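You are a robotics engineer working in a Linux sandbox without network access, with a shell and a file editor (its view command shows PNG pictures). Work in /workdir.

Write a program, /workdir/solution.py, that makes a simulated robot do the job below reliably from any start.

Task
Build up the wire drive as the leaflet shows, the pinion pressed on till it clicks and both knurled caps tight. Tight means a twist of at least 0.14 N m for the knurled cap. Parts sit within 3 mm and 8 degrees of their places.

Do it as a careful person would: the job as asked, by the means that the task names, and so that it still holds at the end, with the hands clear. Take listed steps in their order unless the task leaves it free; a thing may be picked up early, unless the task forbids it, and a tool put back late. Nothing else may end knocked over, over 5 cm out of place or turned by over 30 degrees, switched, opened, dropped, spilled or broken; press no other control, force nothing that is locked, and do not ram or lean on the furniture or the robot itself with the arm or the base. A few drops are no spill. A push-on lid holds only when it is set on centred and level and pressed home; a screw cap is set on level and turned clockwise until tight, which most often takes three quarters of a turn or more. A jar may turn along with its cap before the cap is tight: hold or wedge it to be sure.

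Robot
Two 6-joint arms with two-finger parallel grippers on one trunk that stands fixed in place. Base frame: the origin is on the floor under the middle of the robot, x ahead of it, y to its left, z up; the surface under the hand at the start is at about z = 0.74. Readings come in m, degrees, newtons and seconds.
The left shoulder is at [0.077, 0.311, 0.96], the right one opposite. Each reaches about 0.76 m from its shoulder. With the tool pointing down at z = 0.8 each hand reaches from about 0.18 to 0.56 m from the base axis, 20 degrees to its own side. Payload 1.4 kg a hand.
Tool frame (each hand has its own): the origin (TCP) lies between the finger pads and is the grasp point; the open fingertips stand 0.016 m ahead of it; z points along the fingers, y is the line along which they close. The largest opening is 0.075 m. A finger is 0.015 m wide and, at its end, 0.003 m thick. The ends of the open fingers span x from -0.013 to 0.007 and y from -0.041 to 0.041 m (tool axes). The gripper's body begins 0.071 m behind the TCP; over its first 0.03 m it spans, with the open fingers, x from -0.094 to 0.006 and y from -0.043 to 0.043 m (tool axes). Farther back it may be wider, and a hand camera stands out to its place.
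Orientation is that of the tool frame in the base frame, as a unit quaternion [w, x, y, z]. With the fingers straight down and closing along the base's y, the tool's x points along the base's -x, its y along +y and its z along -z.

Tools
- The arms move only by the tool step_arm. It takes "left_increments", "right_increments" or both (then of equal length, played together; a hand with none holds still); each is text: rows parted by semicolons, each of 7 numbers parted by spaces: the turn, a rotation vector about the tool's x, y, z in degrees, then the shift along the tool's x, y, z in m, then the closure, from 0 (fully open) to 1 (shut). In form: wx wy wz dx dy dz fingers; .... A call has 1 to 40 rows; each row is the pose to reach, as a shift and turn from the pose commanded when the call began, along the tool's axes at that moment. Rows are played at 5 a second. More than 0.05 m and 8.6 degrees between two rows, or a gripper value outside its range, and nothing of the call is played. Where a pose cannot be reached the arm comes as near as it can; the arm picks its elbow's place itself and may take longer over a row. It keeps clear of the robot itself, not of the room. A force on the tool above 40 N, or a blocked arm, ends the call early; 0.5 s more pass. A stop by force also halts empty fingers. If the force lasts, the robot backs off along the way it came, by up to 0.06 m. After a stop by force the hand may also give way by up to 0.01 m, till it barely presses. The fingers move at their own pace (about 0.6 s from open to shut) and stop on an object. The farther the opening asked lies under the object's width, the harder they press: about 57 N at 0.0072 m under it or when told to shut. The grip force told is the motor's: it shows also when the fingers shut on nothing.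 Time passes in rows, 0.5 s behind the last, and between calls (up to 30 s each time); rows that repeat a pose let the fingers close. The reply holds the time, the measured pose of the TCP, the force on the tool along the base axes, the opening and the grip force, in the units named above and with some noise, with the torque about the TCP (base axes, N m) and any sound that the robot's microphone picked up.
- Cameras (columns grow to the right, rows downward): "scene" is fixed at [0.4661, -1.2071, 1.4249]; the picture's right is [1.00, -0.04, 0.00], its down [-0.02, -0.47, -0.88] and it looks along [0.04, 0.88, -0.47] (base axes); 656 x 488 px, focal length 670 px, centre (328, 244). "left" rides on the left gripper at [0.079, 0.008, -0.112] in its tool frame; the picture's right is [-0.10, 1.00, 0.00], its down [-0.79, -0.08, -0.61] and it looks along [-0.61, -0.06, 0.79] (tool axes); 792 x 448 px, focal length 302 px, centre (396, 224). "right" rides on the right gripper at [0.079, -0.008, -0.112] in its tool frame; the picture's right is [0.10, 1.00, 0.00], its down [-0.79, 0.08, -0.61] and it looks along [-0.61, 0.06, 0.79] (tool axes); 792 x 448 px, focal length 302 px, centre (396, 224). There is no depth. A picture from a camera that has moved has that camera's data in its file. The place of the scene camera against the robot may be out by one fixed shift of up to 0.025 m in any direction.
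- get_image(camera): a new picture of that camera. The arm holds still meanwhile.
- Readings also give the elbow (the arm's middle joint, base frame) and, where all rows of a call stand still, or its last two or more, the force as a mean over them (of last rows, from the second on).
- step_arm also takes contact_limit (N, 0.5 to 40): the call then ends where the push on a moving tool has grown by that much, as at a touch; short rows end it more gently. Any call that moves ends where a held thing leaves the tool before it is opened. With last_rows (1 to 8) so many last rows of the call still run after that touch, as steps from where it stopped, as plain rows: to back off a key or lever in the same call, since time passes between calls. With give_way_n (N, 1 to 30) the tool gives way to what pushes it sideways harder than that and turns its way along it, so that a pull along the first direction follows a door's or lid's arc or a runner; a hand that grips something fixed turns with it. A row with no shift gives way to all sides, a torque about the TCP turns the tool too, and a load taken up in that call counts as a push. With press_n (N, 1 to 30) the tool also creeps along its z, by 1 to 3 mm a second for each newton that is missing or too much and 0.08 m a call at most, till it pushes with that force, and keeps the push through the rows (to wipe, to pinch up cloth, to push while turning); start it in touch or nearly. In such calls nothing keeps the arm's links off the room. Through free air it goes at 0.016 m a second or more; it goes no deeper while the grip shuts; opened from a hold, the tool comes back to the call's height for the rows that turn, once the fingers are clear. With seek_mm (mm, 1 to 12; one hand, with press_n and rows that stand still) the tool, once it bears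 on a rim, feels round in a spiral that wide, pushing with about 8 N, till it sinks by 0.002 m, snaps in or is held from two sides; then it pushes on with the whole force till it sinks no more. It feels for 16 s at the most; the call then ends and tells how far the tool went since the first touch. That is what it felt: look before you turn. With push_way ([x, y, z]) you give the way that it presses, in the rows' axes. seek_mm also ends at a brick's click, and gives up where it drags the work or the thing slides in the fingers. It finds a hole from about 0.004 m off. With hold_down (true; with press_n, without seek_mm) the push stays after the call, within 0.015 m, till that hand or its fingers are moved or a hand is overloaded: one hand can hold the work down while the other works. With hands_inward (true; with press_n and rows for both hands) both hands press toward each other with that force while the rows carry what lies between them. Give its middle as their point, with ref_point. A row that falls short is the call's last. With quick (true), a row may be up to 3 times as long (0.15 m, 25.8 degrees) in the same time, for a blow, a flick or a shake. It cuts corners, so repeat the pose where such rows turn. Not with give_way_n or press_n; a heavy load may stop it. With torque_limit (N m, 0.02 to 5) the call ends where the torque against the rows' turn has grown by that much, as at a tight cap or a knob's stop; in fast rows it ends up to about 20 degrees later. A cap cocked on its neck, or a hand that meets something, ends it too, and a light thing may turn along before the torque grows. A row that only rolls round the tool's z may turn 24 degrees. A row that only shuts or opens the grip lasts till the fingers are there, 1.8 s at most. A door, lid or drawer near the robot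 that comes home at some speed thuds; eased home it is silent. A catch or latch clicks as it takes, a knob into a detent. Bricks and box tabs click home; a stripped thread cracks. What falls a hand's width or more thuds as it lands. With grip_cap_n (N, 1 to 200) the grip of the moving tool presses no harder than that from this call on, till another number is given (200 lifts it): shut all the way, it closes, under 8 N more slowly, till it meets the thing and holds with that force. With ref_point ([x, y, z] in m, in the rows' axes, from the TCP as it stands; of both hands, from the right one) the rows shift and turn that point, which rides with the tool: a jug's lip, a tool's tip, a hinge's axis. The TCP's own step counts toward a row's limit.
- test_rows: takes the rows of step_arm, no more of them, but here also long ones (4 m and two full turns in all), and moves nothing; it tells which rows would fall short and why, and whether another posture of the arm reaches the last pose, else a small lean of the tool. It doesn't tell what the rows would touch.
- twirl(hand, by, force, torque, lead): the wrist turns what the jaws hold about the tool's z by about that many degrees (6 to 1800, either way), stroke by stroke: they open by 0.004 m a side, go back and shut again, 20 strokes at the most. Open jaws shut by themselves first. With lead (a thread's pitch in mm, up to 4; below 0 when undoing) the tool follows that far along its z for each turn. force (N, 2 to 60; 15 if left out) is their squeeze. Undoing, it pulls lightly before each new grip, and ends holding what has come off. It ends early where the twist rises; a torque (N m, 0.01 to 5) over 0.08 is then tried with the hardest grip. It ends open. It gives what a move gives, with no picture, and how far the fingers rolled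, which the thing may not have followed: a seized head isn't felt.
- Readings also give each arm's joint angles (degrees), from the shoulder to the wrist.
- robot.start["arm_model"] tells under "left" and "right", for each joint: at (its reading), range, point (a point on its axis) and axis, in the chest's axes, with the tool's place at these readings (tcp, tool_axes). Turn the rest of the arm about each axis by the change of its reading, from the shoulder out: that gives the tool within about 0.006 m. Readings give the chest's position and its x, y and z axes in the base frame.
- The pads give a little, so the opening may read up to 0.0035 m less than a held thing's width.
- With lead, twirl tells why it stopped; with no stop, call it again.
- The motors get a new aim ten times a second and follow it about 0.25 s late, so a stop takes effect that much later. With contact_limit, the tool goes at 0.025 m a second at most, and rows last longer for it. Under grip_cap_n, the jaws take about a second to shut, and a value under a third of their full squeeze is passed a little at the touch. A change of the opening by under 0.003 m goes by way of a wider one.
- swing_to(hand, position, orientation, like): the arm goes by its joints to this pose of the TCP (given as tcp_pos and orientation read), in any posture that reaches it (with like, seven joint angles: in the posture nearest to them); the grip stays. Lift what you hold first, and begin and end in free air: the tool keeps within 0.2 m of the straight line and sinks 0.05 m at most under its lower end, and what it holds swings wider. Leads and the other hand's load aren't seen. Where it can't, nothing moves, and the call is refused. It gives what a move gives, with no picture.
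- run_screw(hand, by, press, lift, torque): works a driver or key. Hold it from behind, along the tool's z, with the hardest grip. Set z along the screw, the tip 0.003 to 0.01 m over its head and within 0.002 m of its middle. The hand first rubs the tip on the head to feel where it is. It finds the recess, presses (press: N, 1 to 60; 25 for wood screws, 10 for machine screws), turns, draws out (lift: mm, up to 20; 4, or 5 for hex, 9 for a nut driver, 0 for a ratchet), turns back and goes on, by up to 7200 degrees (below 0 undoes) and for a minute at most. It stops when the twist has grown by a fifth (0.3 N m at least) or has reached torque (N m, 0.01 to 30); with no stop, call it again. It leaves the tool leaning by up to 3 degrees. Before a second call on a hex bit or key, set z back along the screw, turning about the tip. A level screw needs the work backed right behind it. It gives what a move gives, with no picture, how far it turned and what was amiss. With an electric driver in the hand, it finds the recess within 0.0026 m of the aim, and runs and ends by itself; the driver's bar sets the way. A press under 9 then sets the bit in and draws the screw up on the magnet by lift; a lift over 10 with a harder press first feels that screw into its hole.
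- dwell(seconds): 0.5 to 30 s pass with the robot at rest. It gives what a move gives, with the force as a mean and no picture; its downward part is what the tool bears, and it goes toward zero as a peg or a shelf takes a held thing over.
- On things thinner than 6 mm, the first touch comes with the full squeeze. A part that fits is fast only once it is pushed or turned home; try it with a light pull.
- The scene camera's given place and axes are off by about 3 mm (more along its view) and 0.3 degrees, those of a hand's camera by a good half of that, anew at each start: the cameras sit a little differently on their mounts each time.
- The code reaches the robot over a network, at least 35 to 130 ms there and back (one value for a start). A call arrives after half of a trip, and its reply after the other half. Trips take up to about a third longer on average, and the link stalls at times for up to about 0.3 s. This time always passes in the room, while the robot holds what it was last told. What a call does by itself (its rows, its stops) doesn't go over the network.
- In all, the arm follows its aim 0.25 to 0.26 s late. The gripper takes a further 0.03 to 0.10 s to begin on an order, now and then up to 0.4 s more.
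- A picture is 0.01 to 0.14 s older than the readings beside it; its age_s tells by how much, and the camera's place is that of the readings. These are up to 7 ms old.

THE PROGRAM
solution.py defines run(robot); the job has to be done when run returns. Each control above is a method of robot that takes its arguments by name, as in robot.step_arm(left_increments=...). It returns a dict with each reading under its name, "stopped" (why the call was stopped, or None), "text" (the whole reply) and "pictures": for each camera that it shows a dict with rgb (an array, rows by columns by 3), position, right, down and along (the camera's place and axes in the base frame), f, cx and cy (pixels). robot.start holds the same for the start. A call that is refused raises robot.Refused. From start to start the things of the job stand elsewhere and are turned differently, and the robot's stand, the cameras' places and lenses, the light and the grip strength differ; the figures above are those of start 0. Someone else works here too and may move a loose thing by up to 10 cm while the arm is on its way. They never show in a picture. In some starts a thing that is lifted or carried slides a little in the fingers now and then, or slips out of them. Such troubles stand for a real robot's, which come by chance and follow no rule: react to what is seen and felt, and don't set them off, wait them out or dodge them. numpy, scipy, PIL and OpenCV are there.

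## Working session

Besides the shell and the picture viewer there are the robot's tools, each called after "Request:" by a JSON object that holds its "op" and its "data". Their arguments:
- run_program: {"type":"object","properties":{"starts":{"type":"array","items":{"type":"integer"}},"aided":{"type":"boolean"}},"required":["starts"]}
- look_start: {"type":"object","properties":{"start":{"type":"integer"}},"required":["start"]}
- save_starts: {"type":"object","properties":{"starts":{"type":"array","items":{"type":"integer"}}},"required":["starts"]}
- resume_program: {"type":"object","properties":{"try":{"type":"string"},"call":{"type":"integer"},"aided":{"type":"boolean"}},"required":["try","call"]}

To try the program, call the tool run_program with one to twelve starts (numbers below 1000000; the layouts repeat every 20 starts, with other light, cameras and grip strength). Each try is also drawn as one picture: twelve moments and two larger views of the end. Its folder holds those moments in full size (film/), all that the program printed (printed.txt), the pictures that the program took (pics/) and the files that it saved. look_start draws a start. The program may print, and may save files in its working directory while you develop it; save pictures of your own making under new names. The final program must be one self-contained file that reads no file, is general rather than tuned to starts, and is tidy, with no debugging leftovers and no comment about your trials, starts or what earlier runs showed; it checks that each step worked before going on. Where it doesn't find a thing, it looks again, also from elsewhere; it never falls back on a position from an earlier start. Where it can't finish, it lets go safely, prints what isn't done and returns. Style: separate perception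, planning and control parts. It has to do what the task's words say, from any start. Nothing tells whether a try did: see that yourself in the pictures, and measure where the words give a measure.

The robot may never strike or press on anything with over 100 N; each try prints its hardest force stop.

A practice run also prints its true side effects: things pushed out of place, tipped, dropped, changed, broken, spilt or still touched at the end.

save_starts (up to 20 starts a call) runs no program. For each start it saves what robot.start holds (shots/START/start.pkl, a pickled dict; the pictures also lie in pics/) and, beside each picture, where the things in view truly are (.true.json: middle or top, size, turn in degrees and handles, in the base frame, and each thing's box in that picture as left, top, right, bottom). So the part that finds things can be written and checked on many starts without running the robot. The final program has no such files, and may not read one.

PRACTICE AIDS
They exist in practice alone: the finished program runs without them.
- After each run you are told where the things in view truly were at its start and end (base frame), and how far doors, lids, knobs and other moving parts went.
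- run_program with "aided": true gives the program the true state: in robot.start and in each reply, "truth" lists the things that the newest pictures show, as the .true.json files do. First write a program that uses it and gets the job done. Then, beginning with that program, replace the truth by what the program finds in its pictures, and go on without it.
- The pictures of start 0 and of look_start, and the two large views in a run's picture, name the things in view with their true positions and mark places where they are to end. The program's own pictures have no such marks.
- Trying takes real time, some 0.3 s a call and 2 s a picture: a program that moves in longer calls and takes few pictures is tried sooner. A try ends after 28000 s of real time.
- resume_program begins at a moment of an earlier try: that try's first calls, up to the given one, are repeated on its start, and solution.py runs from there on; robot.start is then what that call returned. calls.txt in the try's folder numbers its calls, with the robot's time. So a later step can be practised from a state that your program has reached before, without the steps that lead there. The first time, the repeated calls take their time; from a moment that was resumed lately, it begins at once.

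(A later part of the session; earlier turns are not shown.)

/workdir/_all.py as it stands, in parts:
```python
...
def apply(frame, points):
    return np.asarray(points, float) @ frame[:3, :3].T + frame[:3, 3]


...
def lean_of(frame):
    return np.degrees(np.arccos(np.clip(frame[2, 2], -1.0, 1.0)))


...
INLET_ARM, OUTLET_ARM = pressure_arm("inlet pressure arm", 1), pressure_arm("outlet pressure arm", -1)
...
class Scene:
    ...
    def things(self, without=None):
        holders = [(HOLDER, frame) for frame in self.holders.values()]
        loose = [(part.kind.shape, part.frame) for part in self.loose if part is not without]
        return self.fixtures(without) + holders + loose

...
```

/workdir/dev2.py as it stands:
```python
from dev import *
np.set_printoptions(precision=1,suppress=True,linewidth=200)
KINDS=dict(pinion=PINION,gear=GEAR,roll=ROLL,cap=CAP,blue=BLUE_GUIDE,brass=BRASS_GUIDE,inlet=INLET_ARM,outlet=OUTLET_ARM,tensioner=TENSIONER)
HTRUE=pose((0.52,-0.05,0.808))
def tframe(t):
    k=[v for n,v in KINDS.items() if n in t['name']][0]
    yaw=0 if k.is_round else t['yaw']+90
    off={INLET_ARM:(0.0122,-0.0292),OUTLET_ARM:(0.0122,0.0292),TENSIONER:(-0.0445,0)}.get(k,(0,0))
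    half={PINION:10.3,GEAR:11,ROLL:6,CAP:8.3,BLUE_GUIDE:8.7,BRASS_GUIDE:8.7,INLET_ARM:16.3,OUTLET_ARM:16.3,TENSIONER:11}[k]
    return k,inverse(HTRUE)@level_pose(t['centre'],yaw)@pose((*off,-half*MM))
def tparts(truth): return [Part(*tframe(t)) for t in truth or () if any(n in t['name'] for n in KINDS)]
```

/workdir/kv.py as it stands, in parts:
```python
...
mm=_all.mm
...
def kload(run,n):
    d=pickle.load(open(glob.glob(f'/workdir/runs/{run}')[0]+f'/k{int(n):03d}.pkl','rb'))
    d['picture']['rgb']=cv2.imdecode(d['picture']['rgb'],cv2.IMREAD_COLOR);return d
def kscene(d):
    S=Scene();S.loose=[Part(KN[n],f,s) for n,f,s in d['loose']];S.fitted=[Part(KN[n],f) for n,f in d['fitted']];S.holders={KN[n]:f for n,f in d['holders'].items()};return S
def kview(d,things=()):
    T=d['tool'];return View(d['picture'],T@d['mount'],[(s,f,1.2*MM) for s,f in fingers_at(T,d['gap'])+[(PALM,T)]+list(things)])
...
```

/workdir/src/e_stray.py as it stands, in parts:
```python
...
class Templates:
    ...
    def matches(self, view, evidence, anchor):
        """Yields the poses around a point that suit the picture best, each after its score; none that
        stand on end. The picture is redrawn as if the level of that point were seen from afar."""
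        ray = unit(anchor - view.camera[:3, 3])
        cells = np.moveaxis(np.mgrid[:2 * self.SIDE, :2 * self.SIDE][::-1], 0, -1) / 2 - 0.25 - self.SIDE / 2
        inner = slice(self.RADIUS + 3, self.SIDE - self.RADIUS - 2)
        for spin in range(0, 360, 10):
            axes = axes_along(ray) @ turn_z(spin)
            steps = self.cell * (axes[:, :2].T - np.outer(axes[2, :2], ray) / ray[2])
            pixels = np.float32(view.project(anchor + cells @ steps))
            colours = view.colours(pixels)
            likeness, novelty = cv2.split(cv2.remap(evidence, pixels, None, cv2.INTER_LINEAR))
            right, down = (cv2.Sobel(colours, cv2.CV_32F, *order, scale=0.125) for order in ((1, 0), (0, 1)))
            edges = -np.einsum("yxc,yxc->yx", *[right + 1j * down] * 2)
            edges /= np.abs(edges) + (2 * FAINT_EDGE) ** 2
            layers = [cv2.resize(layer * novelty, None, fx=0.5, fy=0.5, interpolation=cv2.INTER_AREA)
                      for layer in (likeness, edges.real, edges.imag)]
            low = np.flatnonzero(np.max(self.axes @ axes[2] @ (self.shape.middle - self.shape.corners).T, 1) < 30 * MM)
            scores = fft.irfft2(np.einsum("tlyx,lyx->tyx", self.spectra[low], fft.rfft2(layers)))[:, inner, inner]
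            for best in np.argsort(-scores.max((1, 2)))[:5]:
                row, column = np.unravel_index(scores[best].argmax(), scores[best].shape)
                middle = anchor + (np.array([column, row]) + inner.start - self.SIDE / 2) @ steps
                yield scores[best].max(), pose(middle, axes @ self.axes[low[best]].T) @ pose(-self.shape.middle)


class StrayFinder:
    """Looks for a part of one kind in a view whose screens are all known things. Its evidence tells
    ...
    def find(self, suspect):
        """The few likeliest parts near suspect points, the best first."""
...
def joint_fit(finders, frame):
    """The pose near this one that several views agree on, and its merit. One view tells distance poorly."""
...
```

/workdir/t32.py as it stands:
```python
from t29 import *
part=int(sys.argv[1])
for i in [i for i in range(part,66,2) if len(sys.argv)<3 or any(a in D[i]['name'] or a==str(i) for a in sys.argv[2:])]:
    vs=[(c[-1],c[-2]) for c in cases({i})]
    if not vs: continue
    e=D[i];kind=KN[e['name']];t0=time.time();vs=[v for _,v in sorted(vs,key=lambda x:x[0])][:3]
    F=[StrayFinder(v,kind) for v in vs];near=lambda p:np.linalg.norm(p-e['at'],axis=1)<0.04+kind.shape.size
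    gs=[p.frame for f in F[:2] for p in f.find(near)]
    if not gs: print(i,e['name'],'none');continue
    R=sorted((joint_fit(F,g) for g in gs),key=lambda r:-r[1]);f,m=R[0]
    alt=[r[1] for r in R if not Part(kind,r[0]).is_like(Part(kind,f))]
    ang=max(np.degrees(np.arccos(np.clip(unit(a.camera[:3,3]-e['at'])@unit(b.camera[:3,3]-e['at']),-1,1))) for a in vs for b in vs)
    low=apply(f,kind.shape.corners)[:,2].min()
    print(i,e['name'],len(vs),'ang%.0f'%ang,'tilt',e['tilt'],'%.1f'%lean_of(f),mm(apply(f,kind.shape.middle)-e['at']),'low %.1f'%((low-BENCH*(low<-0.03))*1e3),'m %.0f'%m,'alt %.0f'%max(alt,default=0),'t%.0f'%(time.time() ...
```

View /workdir/v/a.png

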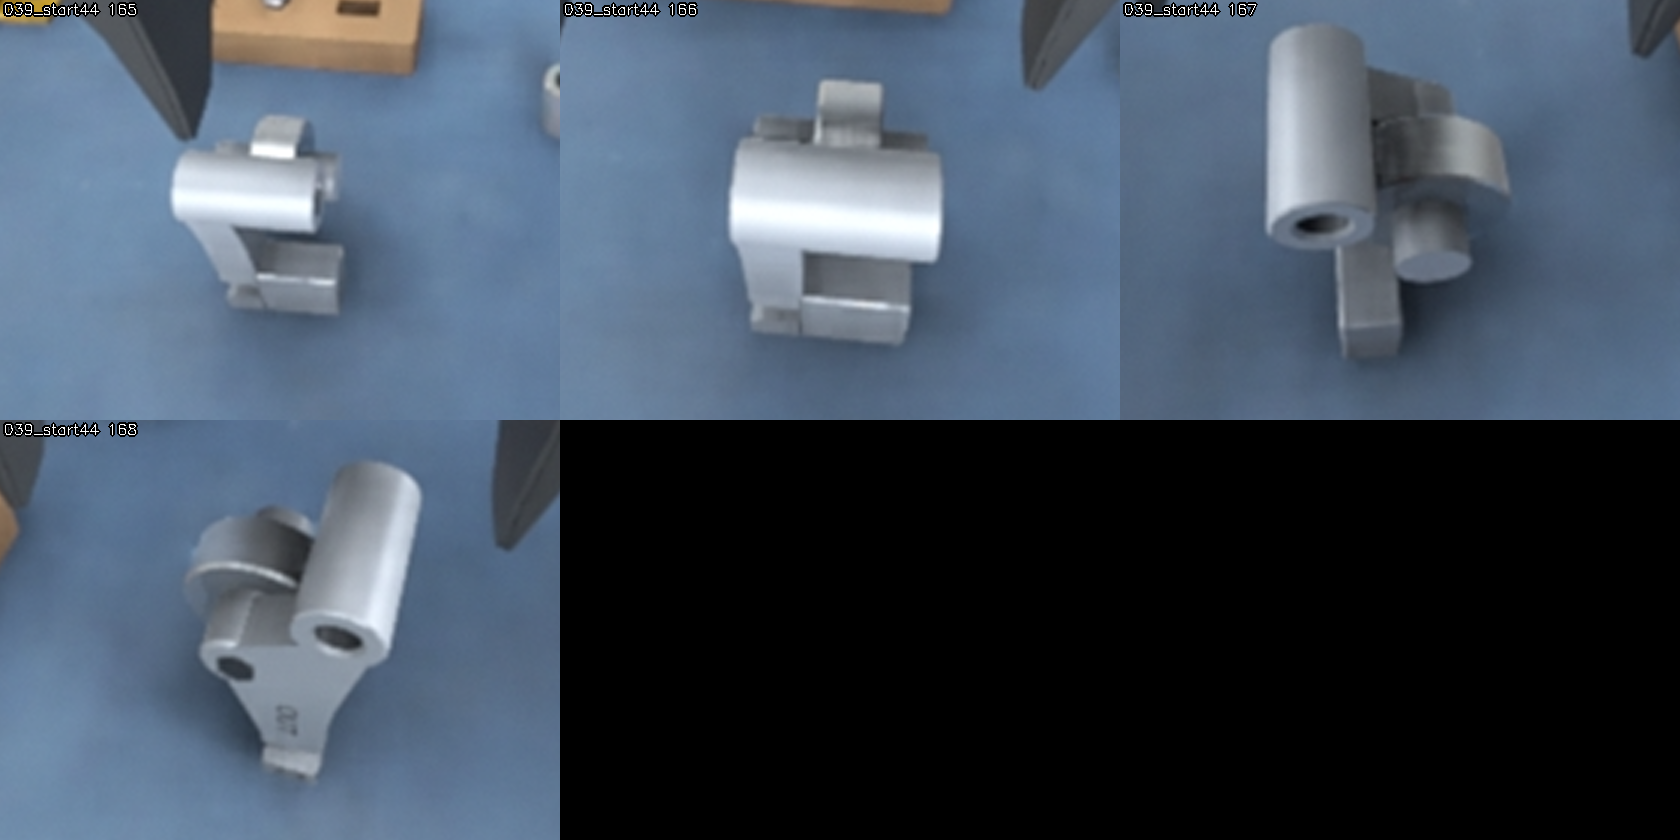

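```bash
cd /workdir && L=runs/039_start44/log.txt; n=$(grep -n "miss \[ 9.9 -0.3  7.9\]" $L | cut -d: -f1); sed -n "$((n-16)),$((n+16))p" $L | cut -c1-200; echo; n=$(grep -n "joint 4 at its end" $L | cut -d: -f1); sed -n "$((n-12)),$((n+5))p" $L | cut -c1-250;  n=$(grep -n "TROUBLE the fingers missed the part.*t=1548" $L | cut -d: -f1); sed -n "$((n-16)),$((n))p" $L | cut -c1-200; n=$(grep -n "TROUBLE the fingers missed the part.*t=2524" $L | cut -d: -f1); sed -n "$((n-16)),$((n))p" $L | cut -c1-200
sed -i 's/\.T, 1) < 30 \* MM)/.T, 1) < 41 * MM)/' src/e_stray.py; cat > t37.py <<'EOF'
from kv import *
at=np.array([-0.127,-0.2308,-0.035]);ds=[kload('039_start44',n) for n in (165,166,167,168)];vs=[]
for d in ds:
    S=kscene(d);S.loose=[p for p in S.loose if p.kind is not OUTLET_ARM];vs.append(kview(d,S.things()))
print([(mm(p.middle),lean_of(p.frame)) for p in StrayFinder(vs[0],OUTLET_ARM).find(lambda p:np.ones(len(p),bool))])
F=[StrayFinder(v,OUTLET_ARM) for v in vs[1:]];near=lambda p:np.linalg.norm(p-at,axis=1)<0.025+OUTLET_ARM.shape.size
for f in F:
    for g in f.find(near)[:2]:
        fr,m=joint_fit(F,g.frame);print(mm(apply(fr,OUTLET_ARM.shape.middle)),lean_of(fr),m)
EOF
export OMP_NUM_THREADS=1 OPENBLAS_NUM_THREADS=1; ulimit -v 2500000; timeout 500 python t37.py
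```

```text
STEP tensioner right hold 2 180 10 leans 75 0 yaws 171 80 from [ -81.1 -288.3  -57.1] to [-140. -280.  -68.] cost 33 call 766 t=2551 cpu=1389
    r rows 17  miss [-0.3  0.8 -0.1] F [ 0.8 -0.1 -0.6] T [ 0.  2. -1.] gap 18.0 
  housing 0.00 0 [0.0 0.0 0.0|0.0 0.0 0.0]
  pic 237 call 768 t=2585 cpu=1390
  locate 0.83 138 [-1.0 1.1 -1.1|0.0 0.1 0.3] TRUE [-84.   22.5  -9.8] yaw -8 tilt 105
    r rows 3  miss [-0.2  1.7  0.6] F [0.4 0.1 0. ] T [3. 3. 0.] gap 18.0 
  housing 0.00 0 [0.0 0.0 0.0|0.0 0.0 0.0]
  pic 238 call 770 t=2587 cpu=1390
  locate 0.81 165 [0.5 -1.8 -1.7|-0.0 0.3 -0.3] TRUE [-84.5  24.3  -9.2] yaw -8 tilt 105
    r rows 7 {'contact_limit': 15} miss [-1.1  2.6  0.3] F [ 0.5 -0.3  1.4] T [ 5. -2. -4.] gap 18.0 
  at grip [-0.3 1.6 -0.1|0.5 -0.2 -0.1]
    r rows 1 {'grip_cap_n': 200} miss [0.1 2.1 0.9] F [-0.9  0.7  1.9] T [-2.  4.  0.] gap 4.3 
  housing 0.00 0 [0.0 0.0 0.0|0.0 0.0 0.0]
  pic 239 call 773 t=2591 cpu=1391
  held 92 0.66 [-0.8 -0.0 0.3|-0.0 -0.4 -0.3] 0.83 [1.4 -0.4 0.3|0.0 0.1 -0.5] SLID TRUE [-84.6  22.7  -9. ] yaw -6 tilt 101
    r rows 3 {'contact_limit': 25} miss [ 0.3  0.6 -2.2] F [-0.2 -0.1 -1.3] T [ 3. -2.  4.] gap 4.3 
    r rows 23  miss [ 9.9 -0.3  7.9] F [-0.5 -0.1  5.6] T [18. -9.  2.] gap 4.4 
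    r swing 1  miss [9.9 0.5 8.2] F [-2.1  0.   4.5] T [ 18. -10.   7.] gap 4.4 
  housing 0.00 0 [0.0 0.0 0.0|0.0 0.0 0.0]
  pic 240 call 777 t=2599 cpu=1392
  held 90 0.76 [-0.0 -0.3 0.1|0.1 0.0 -0.1] 0.75  0.76  TRUE [15.6 86.7  0.5] yaw -100 tilt 177
    r rows 6 {'contact_limit': 12} miss [20.1  2.5 22.2] F [-0.1 -1.6 -0.7] T [ 2. -2. -4.] gap 4.4 stopped in row 6 (right hand): LIMIT
    r rows 6  miss [14.7  2.2  4.6] F [-0.3 -0.3  0.8] T [-1.  6.  3.] gap 4.4 
    r rows 1  miss [15.3  1.8  5.3] F [-0.1  0.2  2.1] T [0. 4. 0.] gap 18.6 
    r rows 7  miss [15.5  1.6  6.6] F [ 0.5 -0.6 -0.2] T [-1. -6.  7.] gap 18.6 
    r swing 1  miss [1.  0.5 0.9] F [-1.3 -1.2  0.5] T [ 5. -4.  4.] gap 18.6 
    r rows 22  miss [0.3 0.1 1.4] F [-0.2  0.5  0.9] T [-2.  1.  4.] gap 74.5 
  housing 0.80 537 [-0.4 -0.2 -0.3|0.1 0.2 -0.0]
  pic 241 call 784 t=2613 cpu=1394
    r rows 6  miss [-1.1 -0.2  0.8] F [-2.1  0.5 -0.2] T [0. 1. 3.] gap 74.5 
  housing 0.77 628 [0.2 -1.5 -0.3|0.1 0.2 -0.1]
  pic 242 call 786 t=2625 cpu=1405
    r rows 15  miss [ 0.7 -1.3 -0.6] F [ 0.2 -0.9  0.2] T [ 0. -4. -1.] gap 74.5 

  pic 149 call 548 t=1456 cpu=554
  locate 0.61 295 [-0.7 2.3 -1.3|0.1 0.3 0.7] TRUE [ 14.6  19.8 -31.4] yaw 54 tilt 180
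    r rows 7 {'contact_limit': 15} miss [-2.  -0.7  1. ] F [-2.5 -0.3  1. ] T [-1.  3.  3.] gap 24.0 
  at grip [-0.6 0.4 0.9|-0.0 0.2 0.2]
    r rows 1 {'grip_cap_n': 200} miss [-0.6 -0.3  1. ] F [-2.7 -0.2  0. ] T [-4. -1.  0.] gap 16.2 
  housing 0.73 177 [-0.7 0.1 -1.0|0.1 0.4 0.4]
  pic 150 call 551 t=1460 cpu=555
  held 259 0.57 [0.1 -0.2 -0.1|-0.0 0.4 0.0] 0.58  TRUE [ 17.5  22.2 -33.5] yaw 52 tilt 180
    r rows 3 {'contact_limit': 25} miss [-1.9  0.3 -4.5] F [ 0.6  0.2 -2.2] T [3. 0. 3.] gap 16.2 
    r rows 28  miss [-25.5 -10.9 104.9] F [ 0.9  0.7 -0.1] T [-2.  3.  3.] gap 0.2 stopped in row 23 (right hand): the held thing left the tool; the commanded pose is now the measured one
TROUBLE the part slipped out of the fingers call 553 t=1469 cpu=557
    r rows 1  miss [-0.3 -0.5  0.2] F [ 1.3  1.2 -1.3] T [-2.  2. -2.] gap 7.9 
    r rows 7  miss [  0.7  -5.5 -14. ] F [-0.6 -0.1 -0.2] T [ 0.  2. -1.] gap 7.9 right hand out of reach, approached as far as the arm can: row 5 (row 5: joint 4 at its end (1 is at the shoulder); short by 0.004 m and 0.0 degrees)
    r rows 16  miss [ -0.5  -7.1 -13.1] F [1.2 0.3 0.9] T [1. 0. 0.] gap 75.0 
    r swing 1  miss [ 0.3 -1.  -1.3] F [ 0.2 -0.6 -1.8] T [ 4. -3.  0.] gap 75.0 
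  housing 0.77 45 [3.5 -1.2 4.7|0.2 -0.6 -0.3]
  pic 151 call 558 t=1477 cpu=559
    r rows 9  miss [ 0.7 -0.8  0.5] F [-1.9  0.3 -0.4] T [-4.  1.  2.] gap 75.0 
  pic 154 call 564 t=1504 cpu=574
EXAMINE outlet pressure arm [ -76. -284.  -42.] 3 [242, 242, -27, 243, -84] [ -75.9 -285.7  -40. ] lean 97.1 TRUE [ 1.9  0.7 -3. ] tilt 98 call 564 t=1504 cpu=608
STEP outlet pressure arm right hold 0 180 -45 leans 97 0 yaws 149 -80 from [ -72.9 -319.1  -52. ] to [-140. -280.  -68.] cost 45 call 564 t=1504 cpu=613
    r rows 21  miss [-1.1 -1.1 -0.2] F [0.2 0.9 0.4] T [0. 2. 1.] gap 63.0 
  housing 0.73 84 [0.3 -0.9 0.4|-0.0 0.0 -0.1]
  pic 155 call 566 t=1539 cpu=614
  locate 0.77 283 [1.6 -0.6 -2.5|-0.1 -0.6 -0.6] TRUE [-26.9  14.2  -4.8] yaw 153 tilt 98
    r rows 4  miss [-2.5 -0.7 -0.7] F [-1.   0.1  0.4] T [ 3.  2. -1.] gap 63.0 
  housing 0.46 71 [3.7 -2.3 -1.9|-0.1 0.1 -0.5]
  pic 156 call 568 t=1542 cpu=615
  locate 0.74 263 [0.6 -0.8 -2.9|-0.2 -0.5 0.2] TRUE [-27.5  15.   -4.4] yaw 153 tilt 98
    r rows 7 {'contact_limit': 15} miss [-1.4  0.1  0.4] F [-1.1  0.2  1.3] T [ 1.  4. -2.] gap 63.0 
  at grip [1.3 1.0 0.7|0.1 0.3 -0.2]
    r rows 1 {'grip_cap_n': 200} miss [-5.4 -0.7 -2.3] F [-7.1  0.9  6.6] T [13.  1. 11.] gap 48.3 
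    r rows 1  miss [-1.  -1.1  0.2] F [0.2 0.2 0.4] T [-4.  6. -2.] gap 63.6 
    r rows 6  miss [ 1.7  0.4 -0.1] F [ 0.9 -0.2 -1.4] T [-1. -4. -2.] gap 63.6 
TROUBLE the fingers missed the part call 572 t=1548 cpu=615
    r rows 26  miss [-0.5  1.1  0.4] F [-0.3  0.   0. ] T [ 0. -2.  2.] gap 74.9 
  housing 0.00 0 [0.0 0.0 0.0|0.0 0.0 0.0]
  pic 230 call 751 t=2483 cpu=1309
EXAMINE tensioner [-122.7 -265.4  -56.4] 3 [141, 99, 139, 57, 107, 139] [-122.4 -264.8  -56.2] lean 73.2 TRUE [ 1.4 -0.2 -0.8] tilt 105 call 751 t=2483 cpu=1337
STEP tensioner right hold 2 180 -5 leans 73 0 yaws 176 80 from [ -78.9 -277.7  -59.1] to [-140. -280.  -68.] cost 31 call 751 t=2483 cpu=1344
    r rows 15  miss [0.5 0.8 0.1] F [0.1 0.  0. ] T [-1. -1. -2.] gap 18.6 
  housing 0.00 0 [0.0 0.0 0.0|0.0 0.0 0.0]
  pic 231 call 753 t=2517 cpu=1345
  locate 0.70 150 [-1.3 0.8 1.1|0.1 0.3 1.2] TRUE [-85.2  14.2 -10. ] yaw -3 tilt 105
    r rows 3  miss [ 0.8 -3.1  9.3] F [1.3 0.9 9.5] T [ 14. -28.  -7.] gap 18.1 
  housing 0.00 0 [0.0 0.0 0.0|0.0 0.0 0.0]
  pic 232 call 755 t=2519 cpu=1346
  locate 0.73 125 [-1.4 -3.3 -0.4|0.0 0.2 -1.7] TRUE [-83.8  18.3  -8.4] yaw -4 tilt 105
    r rows 9 {'contact_limit': 15} miss [ 10.2 -17.4  37.8] F [ 3.  -0.4  3.3] T [ 14. -14.  -3.] gap 18.2 stopped in row 7 (right hand): LIMIT
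  at grip [8.3 -15.1 29.9|-8.2 -1.2 3.1]
    r rows 10  miss [  5.4 -14.3   3.2] F [ 2.3  1.  -1.1] T [-1.  0. -3.] gap 18.4 
TROUBLE the fingers missed the part call 757 t=2524 cpu=1346
[(array([-129.1, -239.1,  -29.5]), np.float64(90.13018778594257)), (array([-127. , -230.8,  -35.1]), np.float64(81.29491242430808)), (array([-117.1, -225.1,  -25.3]), np.float64(102.18433172749778))]
[-129.4 -238.7  -28.4] 90.17518881849105 181.92022454267504
[-130.6 -240.3  -31.4] 86.93070196309584 -61.10874056098259
[-132.9 -239.2  -10.3] 104.77434371172922 -77.04033142749005
```

```bash
cd /workdir && sed -i 's/each after its score; none that$/each after its score; no long thing/; s/^        stand on end\. The picture/        on end. The picture/' src/e_stray.py && grep -n -A2 "Yields the poses around" src/e_stray.py; export OMP_NUM_THREADS=1 OPENBLAS_NUM_THREADS=1; (ulimit -v 2000000; timeout 520 python t33.py 0 44 guide > t3a.out 2>&1 &) ; sleep 6; (ulimit -v 2000000; timeout 250 python t32.py 0 arm > t3b.out 2>&1;  timeout 250 python t32.py 1 arm >> t3b.out 2>&1); cat t3a.out t3b.out
```

```text
51:        """Yields the poses around a point that suit the picture best, each after its score; no long thing
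52-        on end. The picture is redrawn as if the level of that point were seen from afar."""
53-        ray = unit(anchor - view.camera[:3, 3])
0 L17 blue wire guide [   0 -151  -62] lean 90: hook[ 28 -20] sl15 [r h6 0/-80 sl 10>45 c176 35>90] [r h6 0/-50 sl 40>45 c120 5>0] [l h0 0/35 sl 35>35 c10 seat] ok 27s
2 L16 blue wire guide [66 25  6] lean 90: hook[-33  49] sl45 [r h3 0/130 sl 40>50 c297 80>90] [r h6 0/-55 sl 35>45 c144 10>90] [r h6 0/-45 sl 45>45 c29 0>0] [l h0 0/25 sl 25>25 c6 seat] ok 37s
4 L14 blue wire guide [  -6 -100    9] lean 90: [r h10 90/45 sl 45>45 c34 0>0] [l h0 0/25 sl 25>25 c7 seat] ok 14s
6 L8 blue wire guide [ -77 -132  -62] lean 90: [r h11 0/-90 sl 0>0 c290 90>90] [r h6 0/-45 sl 45>45 c30 0>0] [l h0 0/25 sl 25>25 c6 seat] ok 18s
8 L14 blue wire guide [-26 -95   6] lean 90: [r h6 0/-40 sl 50>40 c35 0>0] [l h0 0/25 sl 25>25 c7 seat] ok 7s
10 L15 blue wire guide [ -20 -139  -58] lean 90: hook[-60   0] sl15 [r h10 90/-40 sl 50>40 c28 0>0] [l h0 0/25 sl 25>25 c8 seat] ok 13s
12 L12 blue wire guide [34 92  6] lean 90: [l h4 0/120 sl 30>50 c255 70>90] [l h4 0/55 sl 35>55 c24 0>0] [l h0 0/25 sl 25>25 c6 seat] ok 21s
14 L3 blue wire guide [ 64 -73  15] lean 180: [r h9 90/120 sl 60>50 c287 70>90] [r h10 90/-65 sl 25>45 c154 20>0] [r h0 0/35 sl 35>35 c9 seat] ok 18s
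16 L10 blue wire guide [ -63 -126  -62] lean 90: [r h6 0/-55 sl 35>45 c135 10>90] [r h6 0/-45 sl 45>45 c29 0>0] [l h0 0/25 sl 25>25 c6 seat] ok 15s
18 L17 blue wire guide [   8 -163  -58] lean 90: [r h10 90/-85 sl 5>45 c186 40>90] [r h10 90/-45 sl 45>45 c40 0>0] [r h0 0/35 sl 35>35 c10 seat] ok 17s
20 L17 blue wire guide [-35 -56  15] lean 180: [r h5 0/-115 sl 65>40 c291 75>90] [r h6 0/-50 sl 40>45 c120 5>0] [l h0 0/35 sl 35>35 c10 seat] ok 15s
22 L15 blue wire guide [24  0 15] lean 180: [r h5 0/-120 sl 60>35 c305 85>90] [r h6 0/-45 sl 45>45 c28 0>0] [l h0 0/25 sl 25>25 c6 seat] ok 15s
8 inlet pressure arm 1 ang0 tilt 90 90.3 [ 0.4 -0.7 -1.9] low -2.6 m 74 alt 10 t14 
18 inlet pressure arm 2 ang12 tilt 180 179.5 [ 0.1  0.4 -1.7] low -1.5 m 128 alt 15 t25 
28 inlet pressure arm 2 ang31 tilt 49 48.7 [-1.2 -0.1 -1.3] low -1.2 m 78 alt 21 t22 
40 inlet pressure arm 1 ang0 tilt 0 1.0 [-0.7  0.3 -0.1] low -1.1 m 101 alt 16 t15 
50 inlet pressure arm 1 ang0 tilt 122 123.0 [ 0.8  0.5 -3.7] low -4.1 m 50 alt 24 t12 
62 inlet pressure arm 3 ang51 tilt 180 179.5 [ 1.7  0.5 -2.7] low -2.5 m 170 alt 0 t35 
9 outlet pressure arm 3 ang48 tilt 90 90.0 [-1.1 -0.3 -0.6] low -1.3 m 196 alt -70 t28 
19 outlet pressure arm 3 ang38 tilt 122 121.7 [ 0.2 -0.  -0.4] low -0.4 m 211 alt 20 t27 
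29 outlet pressure arm 1 ang0 tilt 0 0.6 [ 0.3  2.8 -2.8] low -3.7 m 63 alt 20 t10 
51 outlet pressure arm 3 ang27 tilt 0 0.4 [-0.6 -0.2  0.3] low -0.3 m 251 alt 0 t21 
63 outlet pressure arm 1 ang0 tilt 169 168.0 [-1.8 -3.4  3.5] low 3.0 m 47 alt 22 t10 
```

```bash
cd /workdir && ls && cat build.py && wc -l src/*.py && cat lg.sh
```

```text
__pycache__
_all.py
_res.py
arm_fit.py
ba0.py
base.py
build.py
crop.py
dev.py
dev2.py
devlog.py
drops.pkl
drops.py
dv.py
e1.py
e2.py
ed.py
exp_cap.py
exp_cap2.py
exp_drag.py
exp_drag2.py
exp_drop.py
exp_drops.py
exp_fric.py
exp_seek.py
exp_survey.py
exp_swing.py
find_test.out
find_test.py
fing_fit.py
fr.py
hdata.pkl
hdata.py
intr.py
kd.pkl
kin.py
kinfit.py
kinfit2.py
kv.py
lay.py
layouts.pkl
lg.sh
miss.py
mont.py
ortho.py
part_fit.py
parts_view.py
pfit.py
pics
plate.pkl
plate2.pkl
plate2.py
plate_fit.py
res.py
runs
sdata.py
shots
show.py
sk.py
solution.py
src
src_v1
src_v2
src_v3
src_v4
src_v5
st0.pkl
st0a.pkl
st1.pkl
st1a.pkl
start0
sv.py
t1.py
t10.py
t11.py
t12.py
t13.py
t14.py
t15.py
t16.py
t17.py
t18.py
t19.py
t2.py
t20.py
t21.py
t22.py
t23.py
t24.py
t25.py
t26.py
t27.py
t28.py
t29.py
t3.py
t30.py
t31.py
t32.py
t33.py
t34.py
t35.py
t36.py
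t37.py
t3a.out
t3b.out
t4.py
t5.py
t6.py
t7.py
t8.py
t9.py
ts.py
v
import glob,sys
src=''.join(open(f).read() for f in sorted(glob.glob('/workdir/src/*.py')))
if 'final' in sys.argv: src=''.join(l for l in src.splitlines(True) if not l.rstrip().endswith('#D'))
else:
    src+='\n'+open('/workdir/devlog.py').read()
    for a in sys.argv[1:]: src+='\n'+open(a).read()
compile(src,'s','exec');open('/workdir/solution.py','w').write(src)
   142 src/a_geometry.py
   182 src/b_shape.py
   245 src/c_models.py
   216 src/d_fit.py
   131 src/e_find.py
   165 src/e_stray.py
   156 src/f_chain.py
   379 src/g_plan.py
   251 src/h_hand.py
   174 src/i_look.py
   228 src/j_work.py
   112 src/k_job.py
  2381 total
for d in "$@"; do echo "== $d"; grep -E "^(TROUBLE|HOOK|END|EXAMINE|DROPAT|Traceback)|^STEP.*(leans [1-9]|leans 0 [1-9]|-68\. *\] cost)" runs/$d/log.txt | sed 's/ call [0-9]* t=\([0-9]*\) cpu=[0-9]*/ t\1/' | cut -c1-200; done
```

```bash
cd /workdir && python build.py && cat devlog.py && cat src/k_job.py src/j_work.py
```

```text
import pickle,os,time,copy
_n=[0];_t0=time.process_time();_now=[0];_calls=[0]
np.set_printoptions(precision=1,suppress=True,linewidth=200)
def log(*a):
    with open('log.txt','a') as f: print(*a,file=f)
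def clock(): return 'call %d t=%.0f cpu=%.0f'%(_calls[0],_now[0],time.process_time()-_t0)
def mm(v): return np.round(np.asarray(v)*1e3,1)
def mmd(a,b):
    if a is None:return ''
    s=np.r_[b[:3,3]-a[:3,3],turn_vector(b@inverse(a))];return '[%.1f %.1f %.1f|%.1f %.1f %.1f]'%(*s[:3]*1e3,*np.degrees(s[3:]))
def extra(h):
    t=' ## '.join(l for l in h.text.split('\n') if "joints allow" not in l and not l.startswith(('time_s','left_','right_','chest','truth','stops so far')))
    return t.replace('the force on the tool changed by as much as was asked','LIMIT').replace('; the commanded pose now lies on the row\'s line, as far along as the tool got','')[:300]
_rig=[None];_ri=Rig.__init__
def _init(s,r): _rig[0]=s;_ri(s,r)
Rig.__init__=_init
def keep(hand,picture,scene):
    _n[0]+=1;log('  pic',_n[0],clock())
    st=dict(calibration=hand.calibration,loose=[(p.kind.name,p.frame,p.score) for p in scene.loose],fitted=[(p.kind.name,p.frame) for p in scene.fitted],holders={k.name:f for k,f in scene.holders.items()})
    pic={**picture,'rgb':cv2.imencode('.png',np.asarray(picture['rgb']))[1]}
    pickle.dump(dict(picture=pic,side=hand.side,tool=hand.tool,mount=hand.mount,gap=hand.gap,angles=hand.angles,held=hand.held,load=hand.load and hand.load.kind.name,truth=_truth[0],call=_calls[0],
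      hands={s:{k:getattr(h,k) for k in ('command','is_anchored','mount','stated_mount','opening','fingers_found')} for s,h in _rig[0].hands.items()},correction=hand.correction,opening=hand.opening,hold=hand.load and (hand.load.kind.holds+hand.load.kind.spare_holds).index(hand.hold),cal={k:v for k,v in hand.calibration.__dict__.items() if k!='chains'},
      **{k:v for k,v in st.items() if k!='calibration'}),open('k%03d.pkl'%_n[0],'wb'))
class Spy:
    def __init__(s,r):
        s.r=r;s.start=r.start;s.Refused=r.Refused;_truth[0]=r.start.get('truth');pickle.dump(dict(r.start),open('start.pkl','wb'))
    def __getattr__(s,n):
        def call(**k):
            out=getattr(s.r,n)(**k);_calls[0]+=1;_now[0]=out.get('time_s',_now[0])
            if out.get('truth') is not None and n=='get_image': _truth[0]=out['truth']
            return out
        return call
_truth=[None];_run=run
def run(robot):
    try: return _run(Spy(robot))
    except BaseException:
        import traceback;log(traceback.format_exc());print(traceback.format_exc()[-400:])
    finally: log('END',clock())
def truly(kind,frame):
    """true offset of the nearest part of this kind from the frame"""
    best=''
    key={'drive gear':'gear','inlet pressure arm':'inlet','outlet pressure arm':'outlet'}.get(kind.name,kind.name);d0=1
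    half={PINION:10.3,GEAR:11,ROLL:6,CAP:8.3,BLUE_GUIDE:8.7,BRASS_GUIDE:8.7,INLET_ARM:16.3,OUTLET_ARM:16.3,TENSIONER:11}[kind]*MM
    for t in _truth[0] or ():
        if key in t['name']:
            yaw=0 if kind.is_round else wrap(t['yaw']+90)
            off={INLET_ARM:(0.0122,-0.0292,0),OUTLET_ARM:(0.0122,0.0292,0),TENSIONER:(-0.0445,0,0)}.get(kind,(0,0,0))
            p=np.array(t['centre'])+turn_z(yaw)@off-(0.52,-0.05,0.808+half)-frame[:3,3]
            if np.linalg.norm(p[:2])<d0: d0=np.linalg.norm(p[:2]);best='TRUE %s yaw %.0f tilt %s'%(mm(p),wrap(t['yaw']+90),t.get('tilt'))
    return best

def truly_any(kind,frame):
    key={'drive gear':'gear'}.get(kind.name,kind.name)
    ts=[(np.array(t['centre'])-(0.52,-0.05,0.808)-apply(frame,kind.shape.middle),t.get('tilt')) for t in _truth[0] or () if key in t['name']]
    return 'TRUE %s tilt %s'%min(((mm(a),b) for a,b in ts),key=lambda t:np.linalg.norm(t[0])) if ts else ''
# ----------------------------------------------------------------------------
# The job: survey the bench, then fetch and fit each part in the leaflet's order
# ----------------------------------------------------------------------------

class Job:
    MOST_ATTEMPTS, MOST_MOVES = 10, 5
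    RELAY_COST = 15

    def __init__(self, robot):
        self.rig = Rig(robot)
        self.scene, self.planner = self.rig.scene, self.rig.planner
        self.surveyor = Surveyor(self.rig)
        self.fitter = Fitter(self.rig, self.surveyor)

    def plan(self, kind, seat):
        """A part, and the cheapest move that brings it to the seat or else to a handier place, if any does.
        A stray part goes first."""
        parts = [part for part in self.scene.loose_of(kind) if part.is_stray] or self.scene.loose_of(kind)
        plans = [(np.inf, max(parts, key=lambda part: part.score), None)]
        for part in parts:
            terrain = self.rig.terrain(part)
            takings = self.planner.ends(kind, part.frame, part.rise, terrain, usual_grips(kind))
            settings = self.planner.ends(kind, seat, kind.entry + HOVER, terrain, usual_grips(kind))
            move = self.planner.direct(takings, settings) if lean_of(part.frame) < 30 else None
            if move:
                plans.append((move.cost, part, move))
            if not move or (move.cost > 2 * self.RELAY_COST and not kind.rest):
                if part.is_stray:
                    takings = self.planner.ends(kind, part.frame, part.rise, terrain, all_grips(kind))
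                move = self.planner.relay(kind, takings, settings, terrain)
                if move:
                    plans.append((move.cost + self.RELAY_COST, part, move))
        return min(plans, key=lambda plan: plan[0])[1:]

    def install(self, kind, seat):
        """Fetches a part and fits it, by way of places on the bench if need be."""
        for _ in range(self.MOST_MOVES):
            if len(self.scene.loose_of(kind)) < self.scene.unfitted(kind):
                self.surveyor.search(kind)
            if not self.scene.loose_of(kind):
                raise Hopeless("the part was not found")
            part, move = self.plan(kind, seat)
            if not move:
                self.fitter.draw_out(part)
                continue
            hand = self.rig.hands[move.side]
            log('STEP', kind.name, move.side, 'hold', (kind.holds + kind.spare_holds).index(move.grip.hold), move.grip.yaw, move.grip.tilt, 'leans', round(lean_of(move.source)), round(lean_of(move.target)), 'yaws', round(yaw_of(move.source)), round(yaw_of(move.target)), 'from', mm(move.source[:3, 3]), 'to', mm(move.target[:3, 3]), 'cost', round(move.cost), clock()) #D
            try:
                self.fitter.approach(part, move)
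                self.fitter.pick(part, move)
                if np.allclose(move.target[:3, 3], seat[:3, 3]):
                    return self.fitter.fit(hand, move.target)
                self.fitter.put_down(hand, move.target)
            except BadMove:
                self.planner.failures.append(move)
                raise
        raise Trouble("the part cannot be brought to its seat")

    def fitted_at(self, seat):
        return next((part for part in self.scene.fitted if distance_between(part.frame, seat)[0] < 7 * MM), None)

    def complete(self, kind, seat):
        """Does one step of the leaflet, or what is left of it."""
        if not self.fitted_at(seat):
            self.install(kind, seat)
        if kind is CAP:
            self.fitter.tighten(self.fitted_at(seat), seat)

    def free_hand(self):
        """After a trouble: puts back what the hand still holds, or lets go and draws back."""
        hand = self.rig.active
        if hand and hand.load:
            hand.line(raised(hand.tool, 30 * MM), pace=5 * MM, contact_limit=25)
            self.fitter.put_down(hand, hand.load.frame)
        elif hand and not hand.opening:
            hand.set_opening(hand.gap + 8 * MM)
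            self.fitter.withdraw(hand)

    def persist(self, action, *arguments):
        """Tries an action till it works; raises the last trouble if it never does."""
        attempts = 0
        while True:
            try:
                self.free_hand()
                return action(*arguments)
            except Trouble as trouble:
                log('TROUBLE', trouble, clock()) #D
                attempts += trouble.weight
                if attempts >= self.MOST_ATTEMPTS:
                    raise

    def work(self):
        """Does the job, and returns a line on each thing that is not done."""
        steps, undone = list(STEPS), []
        try:
            self.persist(self.surveyor.survey)
            while steps:
                kind, position = steps[0]
                self.persist(self.complete, kind, pose(np.array(position) * MM))
                steps.pop(0)
        except Trouble as trouble:
            undone.append(f"to fit: {', '.join(kind.name for kind, _ in steps)} ({trouble})")
        try:
            self.persist(self.rig.park)
        except Trouble as trouble:
            undone.append(f"to clear the hands ({trouble})")
        return undone


def run(robot):
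    for line in Job(robot).work():
        print("Not done:", line)
# ----------------------------------------------------------------------------
# Control: picking parts up, setting them down and fitting them
# ----------------------------------------------------------------------------

class Fitter:
    LOOK_DISTANCE = 45 * MM
    # Where to aim, in mm from a seat, at each try to get a part onto it.
    AIMS = ((0, 0), (0, 0), (-1.3, 0), (1.3, 0), (0, 1.3), (0, -1.3), (-2.5, 0), (2.5, 0))
    # The squeezes in N to run a cap down, to tighten it and to carry a part.
    LIGHT_GRIP, FIRM_GRIP, FULL_GRIP = 18, 40, 200
    # The twists in N m, with the joints' friction, that end a stroke and that a tight cap must stand.
    STROKE_TWIST, TIGHT_TWIST = 0.22, 0.34

    def __init__(self, rig, surveyor):
        self.rig, self.surveyor, self.scene, self.planner = rig, surveyor, rig.scene, rig.planner

    def approach(self, part, move):
        """Brings the hand to where it sees the part closely, and looks."""
        hand, tool = self.rig.hands[move.side], move.source @ move.grip.tool
        hand.opening = self.planner.opening(tool, move.grip.hold, self.rig.terrain(part))
        self.rig.travel(hand, backed_off(tool, self.LOOK_DISTANCE))
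        self.surveyor.locate(hand, part, 5, look_around=not part.is_stray)
        source = part.kind.spun_like(part.frame, move.source)
        if np.isinf(self.planner.costs(move.side, source[None], [move.grip], part.rise, self.rig.terrain(part))):
            raise Trouble("the grip does not suit the part as it lies")

    def pick(self, part, move):
        hand, hold = self.rig.hands[move.side], move.grip.hold

        def source():
            return part.kind.spun_like(part.frame, move.source)

        hand.opening = self.planner.opening(source() @ move.grip.tool, hold, self.rig.terrain(part))
        hand.line(backed_off(source() @ move.grip.tool, 22 * MM))
        self.surveyor.locate(hand, part, 2)
        target = source() @ move.grip.tool
        if not (hand.reach(backed_off(target, 14 * MM), target, pace=4 * MM, onward=True, contact_limit=15)
                and hand.grasp(hold.width, self.FULL_GRIP)):
            self.scene.loose.remove(part)
            self.withdraw(hand)
            raise BadMove("the fingers missed the part")
        self.scene.loose.remove(part)
        part.frame = source()
        hand.load, hand.hold, hand.held = part, hold, inverse(hand.tool) @ part.frame
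        hand.held[1, 3] = inverse(move.grip.tool)[1, 3]
        self.surveyor.measure_load(hand, lifted=False)
        lifted = raised(hand.tool, part.rise)
        if not hand.line(lifted, pace=5 * MM, contact_limit=25) and distance_between(hand.tool, lifted)[0] > 9 * MM:
            self.scene.loose.append(self.release(hand))
            raise Trouble("the part does not come free")

    def draw_out(self, part):
        """Slides a part along the bench with the shut fingers, to where it may be gripped."""
        shove = self.planner.shove(part, self.rig.terrain(part))
        if not shove:
            self.scene.loose.remove(part)
            raise Hopeless("no grip suits the part")
        side, tool, pull = shove
        log('HOOK', part.kind.name, side, mm(part.frame[:3, 3]), mm(pull), clock()) #D
        hand = self.rig.hands[side]
        hand.opening = 1 * MM
        self.rig.travel(hand, shifted(raised(tool, 25 * MM), pull / 2))
        self.surveyor.observe(hand)
        hand.line(raised(tool, 12 * MM), pace=4 * MM)
        self.surveyor.observe(hand)
        pressed = raised(tool, -6 * MM)
        hand.line(pressed, shifted(pressed, pull), pace=2.5 * MM, contact_limit=20)
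        part.frame, part.score = shifted(part.frame, (hand.tool - tool)[:3, 3] * (0.85, 0.85, 0)), 0.25
        if part.is_stray:
            self.scene.loose.remove(part)
        hand.line(raised(hand.tool, 25 * MM), pace=4 * MM)

    def withdraw(self, hand):
        hand.line(backed_off(hand.tool, 8 * MM), backed_off(hand.tool, 32 * MM), pace=6 * MM)

    def release(self, hand):
        """Lets go of the load and draws back. Returns the part, with the pose it was left in."""
        hand.relax()
        part, hand.load = hand.load, None
        part.frame = hand.tool @ hand.held
        hand.set_opening(self.planner.opening(hand.tool, hand.hold, self.rig.terrain()))
        self.withdraw(hand)
        return part

    def put_down(self, hand, frame):
        """Sets the load down on the bench, or a guide in its holder. A stray part has to be looked for
        anew, since it may topple."""
        kind = hand.load.kind
        stays = kind.is_laid_out(frame) and not hand.load.is_stray
        if stays and kind.rest:
            self.lower(hand, frame)
        else:
            self.rig.travel(hand, raised(frame, HOVER) @ inverse(hand.held))
            self.surveyor.measure_load(hand)
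            hand.correction = np.eye(4)
            hand.carry(raised(frame, 5 * MM), raised(frame, -3 * MM), pace=3 * MM, contact_limit=12)
        part = self.release(hand)
        part.frame = slid_to(frame, part.frame)
        if stays:
            self.scene.loose.append(part)

    def align(self, hand, aim):
        """Brings the load to just over its pin or slot."""
        entry = hand.load.kind.entry
        for _ in range(2):
            hand.carry(raised(aim, entry + 9 * MM), raised(aim, entry + 4.5 * MM), pace=3 * MM)
            self.surveyor.measure_load(hand)
            if lean_of(hand.load_frame) < 2:
                break
        for height in (4, 3.3, 2.6):
            log('  aligned', mmd(aim, hand.load_frame)) #D
            if np.linalg.norm((hand.load_frame - aim)[:2, 3]) < 0.8 * MM:
                break
            hand.carry(raised(aim, entry + height * MM), onward=True)

    def lower(self, hand, seat):
        """Gets the load down its pin or into its slot, trying around the place if it lands on a rim.
        A pinion or a cap is only set on."""
        kind = hand.load.kind
        self.rig.travel(hand, raised(seat, kind.entry + HOVER) @ inverse(hand.held))
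        self.surveyor.measure_load(hand)
        for offset in self.AIMS:
            aim = shifted(seat, np.r_[offset, 0] * MM)
            self.align(hand, aim)
            depth = (4 if kind is CAP else 5.5) * MM
            hand.carry(raised(aim, kind.entry - depth), pace=2 * MM, onward=True, contact_limit=14)
            self.surveyor.measure_load(hand)
            log('  entered', mmd(seat, hand.load_frame)) #D
            if kind is CAP:
                if hand.has_load_at(raised(seat, THREAD_LENGTH)):
                    return
            elif (hand.load_frame - seat)[2, 3] < kind.entry - 2.5 * MM:
                if kind is PINION:
                    return
                hand.carry(raised(seat, -2 * MM), pace=3 * MM, contact_limit=15)
                log('  down', mmd(seat, hand.load_frame)) #D
                if (hand.load_frame - seat)[2, 3] < 3.5 * MM:
                    return
            hand.line(raised(hand.tool, 6 * MM), pace=3 * MM)
        raise BadMove("the part does not go onto its seat")

    def press_home(self, hand, seat):
        """Presses harder step by step till the load clicks."""
        for depth in (2, 5, 8, 11, 14):
            hand.carry(raised(seat, -depth * MM), pace=2 * MM, contact_limit=30)
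            if hand.heard("snap", "click"):
                return
        raise Trouble("the pinion did not click home")

    def fit(self, hand, seat):
        kind = hand.load.kind
        self.lower(hand, seat @ level_pose((0, 0, 0), 3 * kind.swing))
        if kind is PINION:
            self.press_home(hand, seat)
        if kind.swing:
            hand.carry(raised(seat, 0.5 * MM) @ level_pose((0, 0, 0), -kind.swing), turn_pace=1.5)
        part = self.release(hand)
        part.frame = raised(seat, THREAD_LENGTH * (kind is CAP))
        if kind is not PINION:
            self.confirm(hand, part)
        self.scene.fitted.append(part)

    def confirm(self, hand, part, leeway=(0.0, 0.0)):
        """Looks, and if need be looks again from farther back, whether a part sits where it should,
        within this leeway in height; returns its pose. If it does not, it counts as loose again."""
        for again in (False, True):
            if again:
                with contextlib.suppress(NoPath):
                    self.rig.travel(hand, backed_off(hand.tool, 25 * MM))
            fit = self.surveyor.inspect(hand, part, part.frame)
            allowed = raised(part.frame, np.clip((fit.frame - part.frame)[2, 3], *leeway))
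            length, angle = distance_between(allowed, part.kind.spun_like(fit.frame, allowed))
            if fit.score > 0.4 and length < 2.5 * MM and angle < 5:
                return allowed
        if fit.score > 0.4:
            part.frame = fit.frame
            self.scene.loose.append(part)
        raise Trouble("the part does not sit right")

    def tighten(self, cap, seat):
        """Screws a cap down, stroke by stroke, till it stands a firm twist."""
        stroke = self.planner.stroke(seat, self.rig.terrain(cap))
        if not stroke:
            raise Trouble("no grip suits the cap")
        side, start, sweep = stroke
        log('STROKE', side, sweep, clock()) #D
        hand, width = self.rig.hands[side], CAP.holds[0].width
        hand.opening = width + STROKE_PLAY
        self.rig.travel(hand, backed_off(raised(start, THREAD_LENGTH), 25 * MM))
        self.scene.fitted.remove(cap)
        cap.frame = self.confirm(hand, cap, (seat - cap.frame)[2, 3] + np.array([0, THREAD_LENGTH]))
        self.scene.fitted.append(cap)
        height = (cap.frame - seat)[2, 3]

        def arc(angle):
            now = -yaw_of(hand.tool @ inverse(start))
            angles = np.linspace(now, angle, 2 + int(abs(angle - now) / 6))[1:]
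            return [turned_about(raised(start, height - 0.5 * MM), seat[:3, 3], turn_z(-a)) for a in angles]

        def stands_twist():
            for angle in range(18, min(sweep, 70), 6):
                hand.line(*arc(angle), turn_pace=3)
                if hand.torque[2] > self.TIGHT_TWIST:
                    return True
            return False

        resists = is_tight = False
        for count in range(int(1.3 * 360 * THREAD_LENGTH / THREAD_PITCH / sweep) + 3):
            hand.anchor()
            back = arc(0)
            guard = {} if count else {"contact_limit": 15}
            if not (hand.reach(*back, back[-1], back[-1], closely=False, pace=4 * MM, turn_pace=7, **guard)
                    and hand.grasp(width, self.FIRM_GRIP if resists else self.LIGHT_GRIP)):
                break
            if resists:
                is_tight, resists = stands_twist(), False
            else:
                resists = not hand.line(*arc(sweep), turn_pace=7, torque_limit=self.STROKE_TWIST)
                height = max(0.0, height - THREAD_PITCH * sweep / 360)
            hand.set_opening(width + STROKE_PLAY)
            if is_tight:
                break
        self.withdraw(hand)
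        cap.frame = raised(seat, height)
        if not is_tight or distance_between(seat, self.surveyor.inspect(hand, cap, cap.frame).frame)[0] > 2.5 * MM:
            raise Trouble("the cap is not tight")
```

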